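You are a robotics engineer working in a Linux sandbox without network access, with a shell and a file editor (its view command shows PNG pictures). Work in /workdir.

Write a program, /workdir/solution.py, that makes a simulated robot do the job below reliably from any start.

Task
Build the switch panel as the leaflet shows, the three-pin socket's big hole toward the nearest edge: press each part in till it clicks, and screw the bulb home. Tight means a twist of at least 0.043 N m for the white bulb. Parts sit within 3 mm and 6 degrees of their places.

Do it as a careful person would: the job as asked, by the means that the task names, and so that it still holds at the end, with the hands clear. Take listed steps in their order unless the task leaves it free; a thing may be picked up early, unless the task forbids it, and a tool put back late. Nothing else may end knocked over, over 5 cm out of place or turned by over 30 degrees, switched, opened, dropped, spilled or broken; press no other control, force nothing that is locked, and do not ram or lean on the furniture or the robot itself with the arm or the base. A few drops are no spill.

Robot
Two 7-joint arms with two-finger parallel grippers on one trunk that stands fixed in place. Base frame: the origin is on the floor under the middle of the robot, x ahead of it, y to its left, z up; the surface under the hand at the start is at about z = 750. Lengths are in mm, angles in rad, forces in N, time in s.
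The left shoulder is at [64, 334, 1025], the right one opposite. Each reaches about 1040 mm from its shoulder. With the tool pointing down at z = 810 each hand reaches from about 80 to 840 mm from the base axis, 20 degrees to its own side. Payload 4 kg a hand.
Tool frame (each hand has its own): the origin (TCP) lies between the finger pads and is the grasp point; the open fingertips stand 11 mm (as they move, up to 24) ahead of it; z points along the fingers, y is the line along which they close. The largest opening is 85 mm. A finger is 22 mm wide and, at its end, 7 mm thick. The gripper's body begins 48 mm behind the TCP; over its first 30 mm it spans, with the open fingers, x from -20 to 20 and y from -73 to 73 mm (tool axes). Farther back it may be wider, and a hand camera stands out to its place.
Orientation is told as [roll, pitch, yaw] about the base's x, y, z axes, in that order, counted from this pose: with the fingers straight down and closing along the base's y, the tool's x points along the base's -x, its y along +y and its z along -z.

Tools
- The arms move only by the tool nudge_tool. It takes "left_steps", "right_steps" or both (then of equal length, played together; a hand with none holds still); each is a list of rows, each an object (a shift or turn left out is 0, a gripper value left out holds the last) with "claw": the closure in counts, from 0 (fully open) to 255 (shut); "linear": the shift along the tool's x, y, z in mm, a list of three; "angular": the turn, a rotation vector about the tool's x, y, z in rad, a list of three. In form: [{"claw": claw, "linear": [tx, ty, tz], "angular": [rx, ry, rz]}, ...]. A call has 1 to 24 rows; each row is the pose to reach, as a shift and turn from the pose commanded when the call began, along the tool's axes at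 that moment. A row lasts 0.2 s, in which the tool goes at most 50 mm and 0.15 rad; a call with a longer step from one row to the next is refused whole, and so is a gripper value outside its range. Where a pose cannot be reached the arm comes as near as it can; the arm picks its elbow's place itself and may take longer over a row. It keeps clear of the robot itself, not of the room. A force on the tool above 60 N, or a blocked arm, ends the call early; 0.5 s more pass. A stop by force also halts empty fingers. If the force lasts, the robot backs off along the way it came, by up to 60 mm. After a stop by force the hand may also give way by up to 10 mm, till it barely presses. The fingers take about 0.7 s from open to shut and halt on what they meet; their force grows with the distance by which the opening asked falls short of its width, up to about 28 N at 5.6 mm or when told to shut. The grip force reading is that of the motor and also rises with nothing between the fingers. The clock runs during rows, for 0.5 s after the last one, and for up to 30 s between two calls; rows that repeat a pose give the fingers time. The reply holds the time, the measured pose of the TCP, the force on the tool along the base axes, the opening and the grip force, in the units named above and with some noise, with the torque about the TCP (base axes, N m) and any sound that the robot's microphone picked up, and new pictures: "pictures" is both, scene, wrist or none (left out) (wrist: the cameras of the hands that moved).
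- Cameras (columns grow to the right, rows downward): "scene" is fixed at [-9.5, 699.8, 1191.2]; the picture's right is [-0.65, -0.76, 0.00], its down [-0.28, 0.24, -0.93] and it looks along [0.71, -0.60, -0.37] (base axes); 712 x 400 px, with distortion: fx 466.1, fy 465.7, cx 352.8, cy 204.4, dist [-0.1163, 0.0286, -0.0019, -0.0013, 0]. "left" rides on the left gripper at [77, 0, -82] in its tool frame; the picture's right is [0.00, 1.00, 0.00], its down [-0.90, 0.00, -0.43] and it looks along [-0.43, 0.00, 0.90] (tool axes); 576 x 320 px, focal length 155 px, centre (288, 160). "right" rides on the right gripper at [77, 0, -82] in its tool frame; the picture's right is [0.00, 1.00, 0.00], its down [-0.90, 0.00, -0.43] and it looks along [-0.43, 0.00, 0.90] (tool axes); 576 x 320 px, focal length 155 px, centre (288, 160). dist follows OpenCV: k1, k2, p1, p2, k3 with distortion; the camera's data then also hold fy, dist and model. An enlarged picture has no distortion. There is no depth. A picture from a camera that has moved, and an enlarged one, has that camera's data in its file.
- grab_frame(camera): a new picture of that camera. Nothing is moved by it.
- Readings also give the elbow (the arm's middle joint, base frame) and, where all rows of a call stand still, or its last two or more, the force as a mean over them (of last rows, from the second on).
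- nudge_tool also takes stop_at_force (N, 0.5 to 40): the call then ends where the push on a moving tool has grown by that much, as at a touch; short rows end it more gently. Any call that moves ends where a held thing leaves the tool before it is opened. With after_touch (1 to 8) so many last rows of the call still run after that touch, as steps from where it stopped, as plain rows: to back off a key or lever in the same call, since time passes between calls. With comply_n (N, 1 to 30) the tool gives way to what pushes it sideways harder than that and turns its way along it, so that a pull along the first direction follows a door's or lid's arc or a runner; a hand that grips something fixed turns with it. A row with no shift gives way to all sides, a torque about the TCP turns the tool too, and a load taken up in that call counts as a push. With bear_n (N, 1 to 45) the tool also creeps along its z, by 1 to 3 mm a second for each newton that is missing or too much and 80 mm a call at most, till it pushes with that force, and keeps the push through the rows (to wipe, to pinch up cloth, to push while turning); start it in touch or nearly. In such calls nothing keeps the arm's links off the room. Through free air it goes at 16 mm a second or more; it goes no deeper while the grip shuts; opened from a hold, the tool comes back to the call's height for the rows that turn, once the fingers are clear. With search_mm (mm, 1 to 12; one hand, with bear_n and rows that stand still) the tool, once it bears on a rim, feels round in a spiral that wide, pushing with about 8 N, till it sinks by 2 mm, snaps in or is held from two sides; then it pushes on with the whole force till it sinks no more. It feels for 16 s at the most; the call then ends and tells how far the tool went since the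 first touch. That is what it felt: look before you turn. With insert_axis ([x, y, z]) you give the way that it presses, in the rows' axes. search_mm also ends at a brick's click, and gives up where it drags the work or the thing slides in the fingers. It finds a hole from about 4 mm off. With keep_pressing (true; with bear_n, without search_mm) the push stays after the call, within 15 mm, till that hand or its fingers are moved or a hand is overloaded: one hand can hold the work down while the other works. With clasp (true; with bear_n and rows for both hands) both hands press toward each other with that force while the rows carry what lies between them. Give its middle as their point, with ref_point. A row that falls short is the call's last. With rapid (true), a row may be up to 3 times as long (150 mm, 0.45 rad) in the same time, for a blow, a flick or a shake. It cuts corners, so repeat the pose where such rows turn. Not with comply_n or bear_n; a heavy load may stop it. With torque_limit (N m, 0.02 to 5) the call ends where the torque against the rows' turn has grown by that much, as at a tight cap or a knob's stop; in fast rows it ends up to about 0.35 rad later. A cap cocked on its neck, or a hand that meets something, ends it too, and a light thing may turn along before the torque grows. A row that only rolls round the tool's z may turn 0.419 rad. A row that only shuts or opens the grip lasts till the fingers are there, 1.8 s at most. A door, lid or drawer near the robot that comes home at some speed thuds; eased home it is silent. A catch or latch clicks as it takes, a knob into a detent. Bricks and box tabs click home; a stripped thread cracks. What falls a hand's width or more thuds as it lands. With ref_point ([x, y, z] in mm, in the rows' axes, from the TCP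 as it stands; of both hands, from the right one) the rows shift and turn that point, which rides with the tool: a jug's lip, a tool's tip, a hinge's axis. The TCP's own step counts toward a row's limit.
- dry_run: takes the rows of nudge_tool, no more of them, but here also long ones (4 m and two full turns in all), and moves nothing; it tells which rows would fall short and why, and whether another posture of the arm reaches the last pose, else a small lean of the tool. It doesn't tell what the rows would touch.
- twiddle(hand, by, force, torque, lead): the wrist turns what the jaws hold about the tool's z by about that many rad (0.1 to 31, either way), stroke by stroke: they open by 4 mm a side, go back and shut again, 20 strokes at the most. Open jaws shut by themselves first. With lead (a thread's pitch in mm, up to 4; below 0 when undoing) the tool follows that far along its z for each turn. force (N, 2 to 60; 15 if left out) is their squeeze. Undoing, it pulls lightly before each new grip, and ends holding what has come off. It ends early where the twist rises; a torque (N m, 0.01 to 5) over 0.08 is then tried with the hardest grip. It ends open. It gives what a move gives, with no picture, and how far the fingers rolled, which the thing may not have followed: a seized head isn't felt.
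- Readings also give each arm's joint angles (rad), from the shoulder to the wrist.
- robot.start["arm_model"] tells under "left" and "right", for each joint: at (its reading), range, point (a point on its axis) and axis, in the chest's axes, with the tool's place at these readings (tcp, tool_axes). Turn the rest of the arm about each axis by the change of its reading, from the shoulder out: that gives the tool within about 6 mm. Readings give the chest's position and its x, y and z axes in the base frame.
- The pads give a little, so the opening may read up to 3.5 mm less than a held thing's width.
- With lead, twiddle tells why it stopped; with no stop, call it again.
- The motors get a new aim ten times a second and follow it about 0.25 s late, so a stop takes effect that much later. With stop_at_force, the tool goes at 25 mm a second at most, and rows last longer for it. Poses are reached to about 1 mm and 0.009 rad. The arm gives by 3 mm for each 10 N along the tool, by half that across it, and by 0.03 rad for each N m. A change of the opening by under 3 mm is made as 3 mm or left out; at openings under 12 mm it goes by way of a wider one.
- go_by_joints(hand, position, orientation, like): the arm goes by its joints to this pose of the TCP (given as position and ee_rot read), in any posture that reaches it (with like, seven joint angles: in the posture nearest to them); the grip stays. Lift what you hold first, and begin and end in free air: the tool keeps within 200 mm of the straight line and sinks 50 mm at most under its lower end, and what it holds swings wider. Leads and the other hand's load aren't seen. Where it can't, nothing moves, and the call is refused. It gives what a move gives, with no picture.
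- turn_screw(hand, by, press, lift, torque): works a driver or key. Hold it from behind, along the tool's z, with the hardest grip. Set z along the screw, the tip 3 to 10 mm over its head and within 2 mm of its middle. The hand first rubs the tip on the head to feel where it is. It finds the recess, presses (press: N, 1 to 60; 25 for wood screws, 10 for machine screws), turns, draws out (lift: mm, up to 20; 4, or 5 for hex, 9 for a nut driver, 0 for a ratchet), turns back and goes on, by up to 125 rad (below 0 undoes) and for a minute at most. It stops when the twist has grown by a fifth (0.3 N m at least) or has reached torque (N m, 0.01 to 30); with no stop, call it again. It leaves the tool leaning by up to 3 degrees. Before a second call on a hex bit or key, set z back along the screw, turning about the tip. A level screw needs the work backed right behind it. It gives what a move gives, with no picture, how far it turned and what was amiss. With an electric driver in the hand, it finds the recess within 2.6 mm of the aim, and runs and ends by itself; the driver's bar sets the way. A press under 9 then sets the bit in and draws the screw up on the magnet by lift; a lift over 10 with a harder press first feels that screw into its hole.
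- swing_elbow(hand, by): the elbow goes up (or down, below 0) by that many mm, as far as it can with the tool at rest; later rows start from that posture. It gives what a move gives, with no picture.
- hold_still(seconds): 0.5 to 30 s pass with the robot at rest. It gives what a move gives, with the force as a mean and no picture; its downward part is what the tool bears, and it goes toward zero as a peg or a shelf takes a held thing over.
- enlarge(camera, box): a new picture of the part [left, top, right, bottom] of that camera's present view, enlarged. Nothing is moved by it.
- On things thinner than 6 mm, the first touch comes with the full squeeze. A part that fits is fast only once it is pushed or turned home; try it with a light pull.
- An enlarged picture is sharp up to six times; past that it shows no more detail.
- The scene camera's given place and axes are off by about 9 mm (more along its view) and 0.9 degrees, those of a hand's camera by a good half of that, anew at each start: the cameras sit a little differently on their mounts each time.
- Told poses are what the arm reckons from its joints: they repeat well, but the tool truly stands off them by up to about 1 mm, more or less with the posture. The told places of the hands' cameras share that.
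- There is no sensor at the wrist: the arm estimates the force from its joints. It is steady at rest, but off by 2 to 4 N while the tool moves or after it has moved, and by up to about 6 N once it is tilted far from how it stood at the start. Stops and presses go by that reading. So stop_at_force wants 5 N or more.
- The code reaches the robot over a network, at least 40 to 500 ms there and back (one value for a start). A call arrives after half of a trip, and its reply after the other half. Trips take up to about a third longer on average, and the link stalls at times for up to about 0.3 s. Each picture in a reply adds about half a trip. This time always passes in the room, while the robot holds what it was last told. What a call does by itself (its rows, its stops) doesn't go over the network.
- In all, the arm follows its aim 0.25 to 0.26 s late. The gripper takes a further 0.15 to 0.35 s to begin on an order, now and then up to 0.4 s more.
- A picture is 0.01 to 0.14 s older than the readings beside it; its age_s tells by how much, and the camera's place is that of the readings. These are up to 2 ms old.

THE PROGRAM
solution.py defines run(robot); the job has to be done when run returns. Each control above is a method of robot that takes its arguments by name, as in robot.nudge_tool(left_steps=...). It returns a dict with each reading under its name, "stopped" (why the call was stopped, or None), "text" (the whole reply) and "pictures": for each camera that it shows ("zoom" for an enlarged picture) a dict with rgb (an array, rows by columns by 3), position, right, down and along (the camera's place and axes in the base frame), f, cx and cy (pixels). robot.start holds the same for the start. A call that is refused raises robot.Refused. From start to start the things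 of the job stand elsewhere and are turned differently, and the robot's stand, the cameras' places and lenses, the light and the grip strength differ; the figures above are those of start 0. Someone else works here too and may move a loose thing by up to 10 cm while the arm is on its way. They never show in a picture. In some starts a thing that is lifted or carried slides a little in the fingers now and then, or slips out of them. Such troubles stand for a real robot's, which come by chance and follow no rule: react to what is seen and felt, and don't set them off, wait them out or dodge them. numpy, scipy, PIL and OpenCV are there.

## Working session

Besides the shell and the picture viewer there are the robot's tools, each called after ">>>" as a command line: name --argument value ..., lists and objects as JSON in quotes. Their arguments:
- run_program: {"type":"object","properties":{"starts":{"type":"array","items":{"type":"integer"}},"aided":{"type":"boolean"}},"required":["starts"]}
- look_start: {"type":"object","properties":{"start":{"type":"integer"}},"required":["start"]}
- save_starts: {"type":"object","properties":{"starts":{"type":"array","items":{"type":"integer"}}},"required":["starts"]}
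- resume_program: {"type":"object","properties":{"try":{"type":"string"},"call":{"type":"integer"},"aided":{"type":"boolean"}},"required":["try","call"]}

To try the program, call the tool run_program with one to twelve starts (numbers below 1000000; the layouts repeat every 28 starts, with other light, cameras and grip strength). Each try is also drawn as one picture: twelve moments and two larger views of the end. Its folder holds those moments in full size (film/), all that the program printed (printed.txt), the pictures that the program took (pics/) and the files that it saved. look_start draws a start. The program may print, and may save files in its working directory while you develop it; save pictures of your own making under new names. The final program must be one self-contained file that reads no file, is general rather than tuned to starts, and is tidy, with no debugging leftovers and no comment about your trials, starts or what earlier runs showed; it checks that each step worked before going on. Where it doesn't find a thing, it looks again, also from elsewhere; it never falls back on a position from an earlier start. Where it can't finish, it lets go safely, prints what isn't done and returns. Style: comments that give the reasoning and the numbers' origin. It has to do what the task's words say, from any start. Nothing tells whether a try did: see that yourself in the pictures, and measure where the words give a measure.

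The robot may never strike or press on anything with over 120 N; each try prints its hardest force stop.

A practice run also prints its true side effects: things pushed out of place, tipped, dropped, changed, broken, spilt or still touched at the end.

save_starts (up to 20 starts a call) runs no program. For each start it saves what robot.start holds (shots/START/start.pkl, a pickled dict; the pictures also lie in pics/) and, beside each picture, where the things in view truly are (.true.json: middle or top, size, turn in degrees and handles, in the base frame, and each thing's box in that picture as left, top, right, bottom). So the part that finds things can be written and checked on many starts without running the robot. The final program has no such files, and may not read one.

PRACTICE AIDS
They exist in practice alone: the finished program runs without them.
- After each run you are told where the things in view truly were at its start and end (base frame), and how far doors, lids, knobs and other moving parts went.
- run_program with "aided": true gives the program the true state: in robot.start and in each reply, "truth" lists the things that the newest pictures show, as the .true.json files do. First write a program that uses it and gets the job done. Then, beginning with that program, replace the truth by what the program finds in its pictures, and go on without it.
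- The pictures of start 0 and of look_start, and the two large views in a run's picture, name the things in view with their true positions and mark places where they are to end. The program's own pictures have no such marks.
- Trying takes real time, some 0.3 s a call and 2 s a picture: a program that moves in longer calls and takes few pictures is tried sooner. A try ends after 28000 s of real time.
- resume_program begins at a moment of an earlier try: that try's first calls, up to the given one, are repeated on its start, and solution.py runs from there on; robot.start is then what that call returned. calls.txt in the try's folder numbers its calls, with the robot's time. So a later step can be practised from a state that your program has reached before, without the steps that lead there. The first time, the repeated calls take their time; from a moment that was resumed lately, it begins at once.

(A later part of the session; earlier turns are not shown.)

View /workdir/view/a.png

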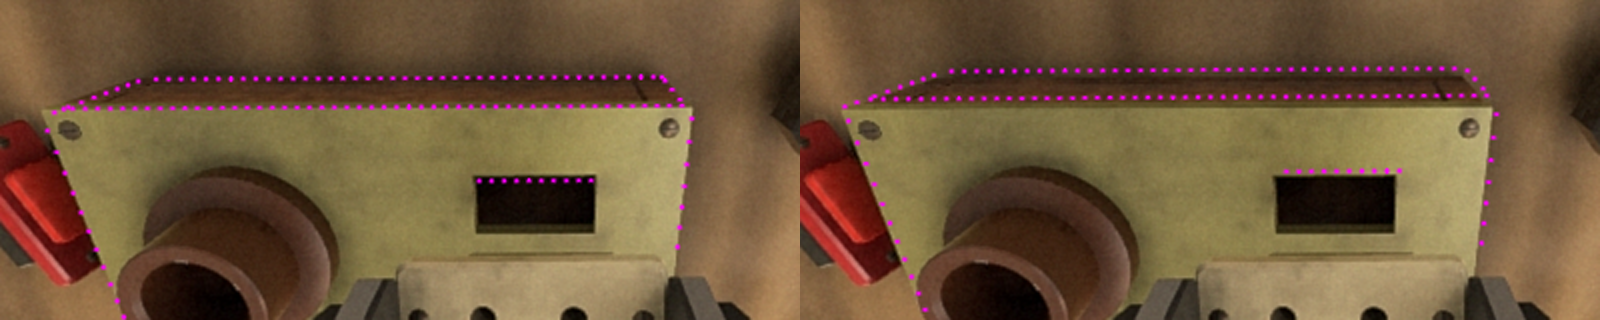

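View /workdir/view/b.png

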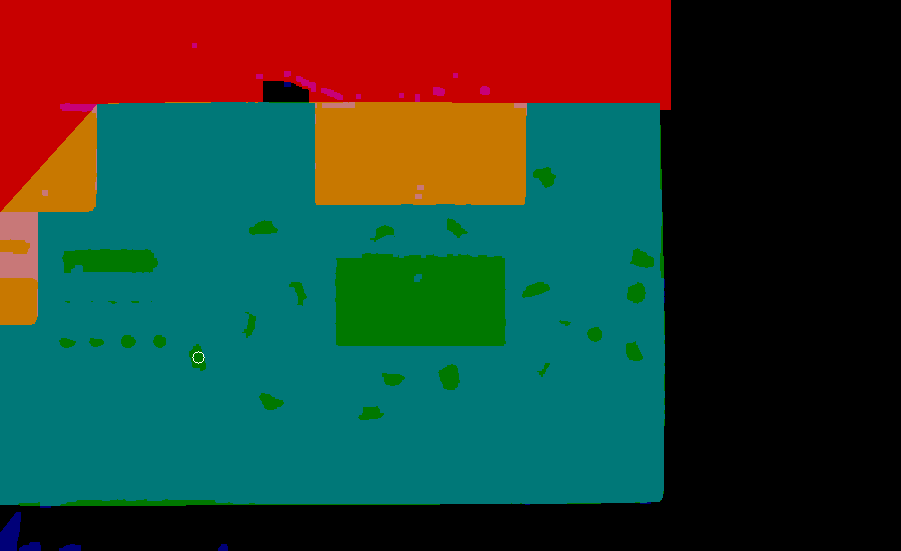

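```bash
cd /workdir && wc -l src/* && ls dev runs | tail -60 && cat src/10_geom.py src/20_models.py src/25_colours.py
```

```text
  170 src/10_geom.py
  196 src/20_models.py
   39 src/25_colours.py
  234 src/30_vision.py
  235 src/35_find.py
   70 src/40_kin.py
  106 src/45_room.py
  153 src/50_arm.py
  178 src/60_plan.py
  409 src/70_job.py
 1790 total
013_start18
013_start20
013_start21
013_start22
013_start23
013_start24
013_start25
013_start26
014_start13
015_start13
015_start4
015_start5
015_start6
016_start13
017_start0
017_start13
018_start0
019_start0
020_start0
020_start1
020_start2
020_start3
021_start1
022_start1
023_start0
023_start10
023_start11
023_start12
023_start14
023_start15
023_start4
023_start5
023_start6
023_start7
023_start8
023_start9
024_start23
025_start13
025_start14
025_start16
025_start17
025_start18
025_start19
025_start20
025_start21
025_start22
025_start23
025_start24
025_start25
026_start23
027_start26
027_start27
027_start32
027_start40
027_start41
027_start42
027_start44
027_start48
027_start49
027_start51
import re
from collections import namedtuple
from contextlib import suppress
from functools import lru_cache
from itertools import chain, product

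import cv2
import numpy as np
from scipy import ndimage
from scipy.spatial import ConvexHull
from scipy.spatial.transform import Rotation

# ----------------------------------------------------------------------------------------------
# Poses: 4 x 4 matrices, in mm
# ----------------------------------------------------------------------------------------------

X, Y, Z = np.eye(3)


def pose(place=(0, 0, 0), axes=None):
    T = np.eye(4)
    T[:3, 3] = place
    if axes is not None:
        T[:3, :3] = axes
    return T


def turn(vector):
    """The pose that turns by a rotation vector."""
    return pose(axes=cv2.Rodrigues(np.array(vector, float))[0])


def twist(six):
    """The pose made of a shift (first three) and a rotation vector (last three)."""
    return pose(six[:3]) @ turn(six[3:])


def untwist(T):
    return np.r_[T[:3, 3], Rotation.from_matrix(T[:3, :3]).as_rotvec()]


def inverse(T):
    out = np.zeros_like(T)
    out[..., :3, :3] = np.swapaxes(T[..., :3, :3], -1, -2)
    out[..., :3, 3] = -np.einsum("...ij,...j->...i", out[..., :3, :3], T[..., :3, 3])
    out[..., 3, 3] = 1
    return out


def apply(T, points):
    return np.asarray(points, float) @ T[:3, :3].T + T[:3, 3]


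def shifted(T, by):
    """T moved by a vector of the base frame."""
    out = T.copy()
    out[..., :3, 3] += by
    return out


def unit(v):
    return v / np.maximum(np.linalg.norm(v, axis=-1, keepdims=True), 1e-9)


def angle_between(a, b):
    return np.arccos(np.clip(np.sum(unit(a) * unit(b), axis=-1), -1, 1))


def gap(A, B):
    """Distance (mm) and angle (rad) between two poses."""
    six = untwist(inverse(A) @ B)
    return np.linalg.norm(six[:3]), np.linalg.norm(six[3:])


# ----------------------------------------------------------------------------------------------
# Shapes: every thing is a few convex solids, each of one colour
# ----------------------------------------------------------------------------------------------

class Solid:
    """The convex hull of some points. A mark is a film on a face: a hole or a screw head. Of a
    sunk mark (a cut-out) only the near rim is sharp, as one sees the lit wall under the far one.
    A mark at the bottom of a countersink shows through so many mm of what is round it."""

    def __init__(self, points, colour, mark=False, sunk=False, through=0.0):
        hull = ConvexHull(points)
        self.colour, self.mark, self.sunk, self.through = colour, mark, sunk, through
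        self.points = hull.points[hull.vertices]
        self.low, self.high = self.points.min(0), self.points.max(0)
        self.centre = (self.low + self.high) / 2
        self.radius = np.linalg.norm(self.points - self.centre, axis=1).max()
        self.planes, face = np.unique(hull.equations.round(5) + 0.0, axis=0, return_inverse=True)
        edges = np.array([(*np.delete(hull.simplices[i], k), face[i], face[j])
                          for i, others in enumerate(hull.neighbors)
                          for k, j in enumerate(others) if i < j and face[i] != face[j]])
        self.ends, self.sides = hull.points[edges[:, :2]], edges[:, 2:]

    def depth(self, origin, rays):
        """How far each unit ray goes from origin till it meets the solid (inf if it misses)."""
        out = np.full(len(rays), np.inf)
        to_centre = self.centre - origin
        near = np.flatnonzero(to_centre @ to_centre - (rays @ to_centre) ** 2 <= self.radius ** 2)
        if len(near):
            slope = rays[near] @ self.planes[:, :3].T
            slope[slope == 0] = 1e-12
            t = -(self.planes[:, :3] @ origin + self.planes[:, 3]) / slope
            enter = np.where(slope < 0, t, -np.inf).max(1)
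            hit = (enter < np.where(slope > 0, t, np.inf).min(1)) & (enter > 0)
            out[near[hit]] = enter[hit] - self.through
        return out

    def outline(self, eye):
        """The edges that bound the solid as seen from eye."""
        facing = self.planes[:, :3] @ eye + self.planes[:, 3] > 0
        ends = self.ends[facing[self.sides[:, 0]] != facing[self.sides[:, 1]]]
        if self.sunk:
            middle = ends.mean(1)
            ends = ends[np.sum((middle - self.centre)[:, :2] * (eye - middle)[:, :2], axis=1) > 0]
        return ends


def oblong(width, length, radius=0.0, at=(0, 0)):
    """The outline of a rectangle with round corners; a circle if the radius is half of both."""
    steps = 1 if radius <= 0 else 4 if radius < 4 else 7 if radius < 12 else 11
    a = np.linspace(0, np.pi / 2, steps)
    corner = np.c_[width / 2 - radius * (1 - np.cos(a)), length / 2 - radius * (1 - np.sin(a))]
    return np.concatenate([corner * s for s in ((1, 1), (-1, 1), (-1, -1), (1, -1))]) + at


def ring(outline, z):
    return np.c_[outline, np.full(len(outline), z)]


def slab(colour, width, length, z0, z1, radius=0.0, bevel=(0, 0), at=(0, 0), **kind):
    """An upright prism with round corners whose lower and upper rims are bevelled."""
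    levels = ((z0, bevel[0]), (z0 + bevel[0], 0), (z1 - bevel[1], 0), (z1, bevel[1]))
    return Solid(np.concatenate([ring(oblong(width - 2 * b, length - 2 * b, max(radius - b, 0), at), z)
                                 for z, b in levels]), colour, **kind)


def rod(colour, diameter, z0, z1, bevel=(0, 0), at=(0, 0), **kind):
    return slab(colour, diameter, diameter, z0, z1, diameter / 2, bevel, at, **kind)


def lathe(colour, profile, at=(0, 0)):
    """A solid of revolution from (z, diameter) pairs."""
    return Solid(np.concatenate([ring(oblong(d, d, d / 2, at), z) for z, d in profile]), colour)


def spot(colour, diameter, z, at=(0, 0), through=0.0):
    return rod(colour, diameter, z, z + 0.05, at=at, mark=True, through=through)


def cut_out(width, length, z, at):
    return slab("dark", width, length, z, z + 0.05, at=at, mark=True, sunk=True)


def cast(scene, eye, rays):
    """For rays from eye into a scene of (solids, pose) pairs: the depth of the first hit, the number
    of the pair that is hit there (-1 if none) and the number of its colour."""
    depth = np.full(len(rays), np.inf)
    body, colour = np.full(len(rays), -1), np.full(len(rays), -1)
    for number, (solids, T) in enumerate(scene):
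        origin, local = apply(inverse(T), eye), rays @ T[:3, :3]
        for solid in solids:
            d = solid.depth(origin, local)
            nearer = d < depth
            if nearer.any():
                depth[nearer], body[nearer], colour[nearer] = d[nearer], number, COLOURS.index(solid.colour)
    return depth, body, colour


# ----------------------------------------------------------------------------------------------
# The kit and the gripper. All sizes were measured in the hand cameras' pictures.
# ----------------------------------------------------------------------------------------------

PAD = 11.0          # half a finger's width
TABLE = 750.0       # the level of the top, as the task tells it
PANEL_HEIGHT = 42.0


def tip(opening):
    """How far the fingertips stand ahead of the TCP: they swing on links 57.5 mm long."""
    return np.sqrt(57.5 ** 2 - (opening / 2 - 5.7) ** 2) - 33


def claw(opening):
    """The closure in counts that gives this opening."""
    return int(np.interp(opening, [0, 85], [255, 0]))


def gripper_boxes(opening):
    """Boxes (low corner, high corner) round the hand's front and round its back, in the tool's frame."""
    half, t = opening / 2, tip(opening)
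    finger = [((-PAD, half, t - 38), (PAD, half + 7.5, t)), ((-PAD, half, t - 45), (PAD, half + 14, t - 8))]
    links = [((-15, half, t - 62), (15, half + 34, t - 44)), ((-20, 15, -100), (20, 75, -52))]
    finger, links = ([box for low, high in boxes for box in (
        (low, high), ((low[0], -high[1], low[2]), (high[0], -low[1], high[2])))] for boxes in (finger, links))
    palm, wrist = ((-20, -40, -100), (20, 40, -48)), ((-38, -38, -340), (38, 38, -97))
    fittings = [((62, -15, -122), (92, 15, -85)), ((-58, -15, -128), (-36, 15, -83)), ((35, -46, -176), (79, 46, -137))]
    return np.array(finger + links + [palm], float), np.array([wrist] + fittings, float)


def box_points(low, high, spacing):
    """Points on a box's faces."""
    grid = np.stack(np.meshgrid(*(np.linspace(a, b, 1 + int(np.ceil((b - a) / spacing))) for a, b in zip(low, high))), -1)
    return grid[np.any((grid == low) | (grid == high), axis=-1)]


@lru_cache(None)
def gripper_points(opening):
    """Points on the front of the hand, close together, and on its back, farther apart."""
    return [np.concatenate([box_points(*box, spacing) for box in boxes]).astype(np.float32)
            for boxes, spacing in zip(gripper_boxes(opening), (13, 27))]


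@lru_cache(None)
def gripper_solids(opening):
    """The parts of the hand that its own camera sees: fingers, links and palm."""
    return [Solid(box_points(low - 0.5, high + 0.5, 200), "dark") for low, high in gripper_boxes(opening)[0]]


def grips(centre, closing, width, depths, leans, floor=-np.inf, cost=0.0):
    """Ways to hold a part at centre with the fingers closing along one direction: the tool leans about
    that line (degrees from the part's -z, or from its -x), with the camera on either side, and the tips
    reach some depths past the centre. No finger may go under the part's level floor."""
    closing = np.array(closing, float)
    for lean, depth, side in product(np.radians(leans), depths, (1, -1)):
        along = apply(turn(closing * lean), -X if closing[2] else -Z)
        axes = np.array([np.cross(side * closing, along), side * closing, along]).T
        if centre[2] + depth * along[2] - PAD * abs(axes[2, 0]) >= floor:
            yield Grip(pose(centre + along * (depth - tip(width)), axes), np.array(centre, float), width,
                       cost + 0.08 * (max(depths) - depth))


def round_grips(z, width, depths, leans, floor=-np.inf, cost=0.0, turns=range(0, 180, 15)):
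    for a in np.radians(turns):
        yield from grips((0, 0, z), (-np.sin(a), np.cos(a), 0), width, depths, leans, floor, cost)


def fingertips(level, direction, opening, cost=0.0):
    """Ways to put the fingertips on a face at some level, side by side along a direction. A leaning finger
    presses with its corner, so that is what goes over the face's middle."""
    for grip in grips((0, 0, level), direction, opening, [0], range(-50, 51, 10), cost=cost):
        yield grip._replace(pose=shifted(grip.pose, np.sign(round(grip.pose[2, 0], 3)) * PAD * grip.pose[:3, 0]))


def resting(solids, up):
    """The pose of a part on a top at level 0, with this direction of it upward."""
    axis = np.cross(up, Z) if up[0] or up[1] else Y
    T = turn(unit(axis) * angle_between(np.array(up, float), Z))
    points = apply(T, np.concatenate([solid.points for solid in solids]))
    return shifted(T, -np.r_[(points.min(0) + points.max(0))[:2] / 2, points[:, 2].min()])


def lies_as(rests, T):
    return any(angle_between(T[2, :3], rest[2, :3]) < 0.08 for rest in rests)


Grip = namedtuple("Grip", "pose centre width cost askew", defaults=[False])


class Kind:
    """A kind of part. Its origin is the middle of the face that it is seated on, with z out of the panel
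    and y along its length. It looks the same after 1 / turns of a turn, and goes depth mm into its place.
    It can be set down with one of the directions steady upward, and may also have fallen on one of other.
    presses are (level, direction, opening) for the fingertips that push it home, the best first: side by
    side across the way in which it tips most easily."""

    def __init__(self, name, solids, turns, depth, steady, other, holds, presses):
        self.name, self.solids, self.turns, self.depth = name, solids, turns, depth
        self.colour = solids[0].colour
        self.points = np.concatenate([solid.points for solid in solids])
        self.middle = (self.points.min(0) + self.points.max(0)) / 2
        self.steady = [resting(solids, up) for up in steady]
        self.rests = self.steady + [resting(solids, up) for up in other]
        self.grips = list(chain(*holds))
        self.presses = [grip for rank, press in enumerate(presses) for grip in fingertips(*press, cost=0.6 * rank)]


ANY, FROM_ABOVE, ACROSS = range(0, 360, 10), range(-40, 41, 10), (*range(-40, 41, 10), *range(140, 221, 10))


def module(name, colour, width, body, fittings, turns=2, top=8.0):
    """A plate 57 mm long with two screws, on a dark body that snaps into the panel. On its side it rests
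    on the plate's edge and the body's."""
    solids = [slab(colour, width, 57, 0, 8, 2.7, (0.8, 0.8)), slab("dark", *body, -16, 0, 1, (2, 0)),
              *(spot("dark", 4.5, 8.2, (0, y)) for y in (-23.5, 23.5)), *fittings]
    side, end = (1, 0, (width - body[0]) / 28), (0, 1, (57 - body[1]) / 28)
    holds = [grips((0, 0, 4), Y, 57, (1, 3.2, 6), ANY), grips((0, 0, 4), X, width, (1, 3.2, 6), ANY, cost=0.1),
             grips((0, 0, -9), Y, body[1], [0], range(130, 231, 10), cost=0.8)]   # by its body, if it lies on its face
    presses = [(8, Y, 36), (top, X, 0) if width < 45 else (8, X, 24)]
    if width < 45:
        holds.append(grips((0, 0, top / 2 - 8), Z, top + 16, [3], ACROSS, cost=0.6))
    ends = [end] if turns == 2 else [end, (0, -1, end[2]), (-1, 0, side[2])]
    return Kind(name, solids, turns, 16, [Z, side], [-Z, *ends], holds, presses)


def pin(diameter, at):
    return lathe("brass", [(-13, 0.3 * diameter), (-13 + 0.15 * diameter, 0.72 * diameter),
                           (-13 + diameter / 2, diameter), (0, diameter)], at)


def black_body():
    low, high = np.array([(7, 20), (17, -2), (17, -13), (15, -18)]), np.array([(8, 20), (18, -2), (18, -13), (13, -18)])
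    bevel = np.array([(0.7, 1), (1, 0.2), (1, -0.4), (0.4, -1)])
    halves = {0: low - 1.2 * bevel, 1.2: low, 18.5: high, 21: high - 2.5 * bevel}
    return Solid(np.concatenate([ring(np.r_[half, half * (-1, 1)], z) for z, half in halves.items()]), "dark")


SMALL_PINS, BIG_PIN = ((-9.5, -8), (9.5, -8)), (0, 11)
SWITCH = module("white switch", "white", 24, (18.5, 35.4), [slab("white", 14, 25, 8, 13.8)], top=13.5)
LAMP = module("red indicator", "red", 24, (18.5, 35.4), [slab("red", 16, 27, 8, 13, 2, (0, 1))], top=13)
TWO_PIN = module("two-pin socket", "beige", 24, (18.5, 35.4), [spot("dark", 5.7, 8, (0, y)) for y in (-9.5, 9.5)])
THREE_PIN = module("three-pin socket", "beige", 40, (33.8, 39.8),
                   [spot("dark", 7.6, 8, BIG_PIN), *(spot("dark", 5.6, 8, at) for at in SMALL_PINS)], turns=1)
REGULATOR = module("fan regulator", "grey", 48, (39.7, 39.7), [rod("steel", 5.6, 8, 19, (0, 1))])
FUSE = Kind("fuse", [slab("white", 24, 60, 0, 9, 3, (1.6, 1.6)), slab("white", 16.5, 38, 9, 23, 4.4, (1.7, 1.7)),
                     *(slab("brass", 15, 4.3, -11, 0, 0, (1.4, 0), (0, y)) for y in (-20, 20))],
            2, 11, [Z, X], [-Z, (1, 0, -0.27)],
            [grips((0, 0, 4.5), Y, 60, (3.5, 6), ANY), grips((0, 0, 17), X, 16.5, (2, 5), FROM_ABOVE, 10, 0.2),
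             grips((0, 0, 11.5), Z, 23, [3], ACROSS, cost=0.8)], [(23, X, 0), (23, Y, 0)])
HOLDER = Kind("batten holder", [rod("brown", 53.5, 0, 8.8, (0.4, 0.4)), slab("dark", 29, 29, -12, 0, 1, (1.5, 0)),
                                rod("brown", 37.8, 8.8, 32, (0, 1)), spot("dark", 26.7, 30.2, through=4.5)],
              4, 12, [Z], [-Z, (1, 0, -0.35), (1, 0, 1)],
              [round_grips(21, 37.8, (3, 8), FROM_ABOVE, 10), round_grips(4.4, 53.5, [5], range(50, 311, 20), cost=0.5)],
              [(32, X, 25), (32, Y, 25)])
KNOB = Kind("blue knob", [rod("blue", 28, 0, 17, (0.3, 2.3)), spot("dark", 6.5, -0.05)], 24, 9, [Z, X], [-Z],
            [round_grips(8, 28, [3], FROM_ABOVE), round_grips(8, 28, (0, 3), range(50, 311, 10), turns=[0, 90])],
            [(17, X, 0), (17, Y, 0)])
GREEN_PLUG = Kind("green plug", [slab("green", 18, 36, 0, 22, 9, (2.6, 2.6)), pin(4.9, (0, -9.5)), pin(4.9, (0, 9.5))],
                  2, 13, [X], [Z, -Z],
                  [grips((0, 0, 11), Y, 36, (2, 5), ANY), grips((0, 0, 11), X, 18, [5], ANY),
                   round_grips(11, 35, [2], ACROSS + tuple(range(50, 140, 10)) + tuple(range(230, 320, 10)),
                               cost=0.6, turns=[-18, 18])], [(22, X, 0), (22, Y, 0)])
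BLACK_PLUG = Kind("black plug", [black_body(), spot("white", 5, 21.2), pin(7, BIG_PIN), *(pin(4.9, at) for at in SMALL_PINS)],
                  1, 13, [Z, Y], [-Z, X, -X, (0.91, -0.41, 0), (-0.91, -0.41, 0)],
                  [grips((0, 1, 11), Y, 38, (1.5, 5), ANY), grips((0, -5, 11), X, 36, (1.5, 5), ANY, cost=0.1)],
                  [(21, X, 0), (21, Y, 0)])
BALL, BULB_MIDDLE = 45.0, 51.0   # the bulb's width, and from the tip of its cap to the middle of its ball
PITCH, THREAD = 3.6, 7.2         # from where it rests on the holder's thread, it goes down by two turns
BULB = Kind("bulb", [lathe("white", [(20.7, 25.7)] + [(BULB_MIDDLE + 22.5 * np.sin(a), 45 * np.cos(a))
                                                      for a in np.radians(np.arange(-30, 90, 10))]),
                     lathe("steel", [(0, 14), (3, 25.6), (20.7, 25.6)])],
            24, 11.3, [(1, 0, 0.21)], [],
            # Up to 20 degrees askew, the pads still touch the ball rather than the neck.
            [round_grips(BULB_MIDDLE, BALL, [9], ANY), grips((0, 0, 12), Y, 25.6, [5], range(50, 140, 10), cost=1.0),
             *(grips((0, 0, BULB_MIDDLE), (0, np.cos(a), np.sin(a)), BALL, [9], ANY, cost=0.6) for a in (-0.35, 0.35))], [])

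# The leaflet's steps in their order: each part with its place in the panel's frame, whose origin is the
# middle of the top. The big hole of the three-pin socket is its +y, toward the near long edge.
UPPER_ROW, LOWER_ROW = 42, -46
STEPS = [[(FUSE, (x, UPPER_ROW, 13)) for x in (-146, -104, -62)],
         [(THREE_PIN, (-10, UPPER_ROW, 0))],
         [(HOLDER, (126, UPPER_ROW, 0)), (REGULATOR, (52, UPPER_ROW, 0))],
         [(SWITCH, (x, LOWER_ROW, 0)) for x in range(-145, 56, 40)],
         [(TWO_PIN, (140, LOWER_ROW, 0)), (LAMP, (95, LOWER_ROW, 0))],
         [(KNOB, (52, UPPER_ROW, 9))],
         [(GREEN_PLUG, (140, LOWER_ROW, 8)), (BLACK_PLUG, (-10, UPPER_ROW, 8))],
         [(BULB, (126, UPPER_ROW, 20.7))]]
KIT = [kind for step in STEPS for kind, _ in step]
CUT_OUTS = {SWITCH: (19.4, 36.2), LAMP: (19.4, 36.2), TWO_PIN: (19.4, 36.2), THREE_PIN: (34.6, 40.6),
            REGULATOR: (40.5, 40.5), HOLDER: (30, 30)}
PANEL = [slab("olive", 340, 180, -7, 0, 1), slab("brown", 340, 180, -PANEL_HEIGHT, -7, 1),
         *(cut_out(*CUT_OUTS[kind], 0, at[:2]) for kind, at in chain(*STEPS) if kind in CUT_OUTS),
         *(slab("white", 27.8, 65.8, 0, 13, 3, (0, 1), at[:2]) for _, at in STEPS[0]),
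         *(slab("dark", 16.1, 5.2, 13, 13.05, at=(at[0], at[1] + y), mark=True) for _, at in STEPS[0] for y in (-20, 20))]

# ----------------------------------------------------------------------------------------------
# Colours
# ----------------------------------------------------------------------------------------------

COLOURS = ["wood", "olive", "white", "beige", "grey", "steel", "dark", "brown", "red", "green", "blue", "brass"]
WOOD, OLIVE = (136, 106, 72), (148, 135, 81)
# The mean and the spread of each colour's tones, lit and in shade, measured in pictures that were
# balanced to give the table the colour WOOD. The spreads are widened for other cameras and light.
PALETTE = [("wood", (0.245, -0.345, 4.68), (0.025, 0.04, 0.2)), ("wood", (0.23, -0.31, 4.25), (0.03, 0.05, 0.3)),
           ("olive", (0.088, -0.46, 4.85), (0.022, 0.045, 0.2)), ("olive", (0.068, -0.335, 5.08), (0.016, 0.048, 0.14)),
           ("white", (0.07, -0.115, 5.32), (0.025, 0.035, 0.16)), ("white", (0.105, -0.16, 4.9), (0.03, 0.04, 0.2)),
           ("white", (0.125, -0.195, 4.52), (0.03, 0.035, 0.2)),
           ("beige", (0.105, -0.24, 5.33), (0.02, 0.035, 0.14)), ("beige", (0.135, -0.285, 4.98), (0.019, 0.036, 0.19)),
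           ("grey", (0.055, -0.07, 4.92), (0.022, 0.025, 0.14)), ("grey", (0.06, -0.085, 4.65), (0.025, 0.028, 0.18)),
           ("steel", (0.11, -0.17, 4.75), (0.05, 0.07, 0.3)),
           ("dark", (0.07, -0.08, 4.45), (0.022, 0.024, 0.15)), ("dark", (0.105, -0.12, 4.0), (0.03, 0.035, 0.2)),
           ("dark", (0.19, -0.26, 3.5), (0.06, 0.08, 0.25)), ("dark", (0.5, -0.28, 2.7), (0.14, 0.12, 0.3)),
           ("brown", (0.46, -0.41, 3.75), (0.06, 0.07, 0.25)), ("brown", (0.36, -0.25, 4.2), (0.06, 0.06, 0.22)),
           ("red", (1.1, -0.12, 3.95), (0.2, 0.12, 0.3)), ("green", (-0.6, -0.57, 4.7), (0.16, 0.1, 0.3)),
           ("blue", (-0.3, 0.46, 4.45), (0.12, 0.12, 0.3)), ("brass", (0.32, -0.85, 4.6), (0.08, 0.2, 0.35))]


# Shade and the light that the table throws back make the pale colours alike, and the dark ones.
FAMILIES = [("white", "beige", "grey", "steel"), ("dark", "brown"), ("red",), ("green",), ("blue",), ("brass",)]


def likenesses():
    """How far a pixel taken for one colour (columns) counts as another (rows)."""
    shares = {pair: 0.7 for family in FAMILIES for pair in product(family, repeat=2)}
    # Beige and grey are the farthest apart of their family; black plastic with a sheen looks like grey in shade.
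    shares.update({("beige", "grey"): 0.35, ("grey", "beige"): 0.35,
                   ("dark", "grey"): 0.6, ("dark", "steel"): 0.45, ("grey", "dark"): 0.45})
    return np.array([[1 if a == b else shares.get((a, b), 0) for b in COLOURS] for a in COLOURS], np.float32)


ALIKE = likenesses()
```

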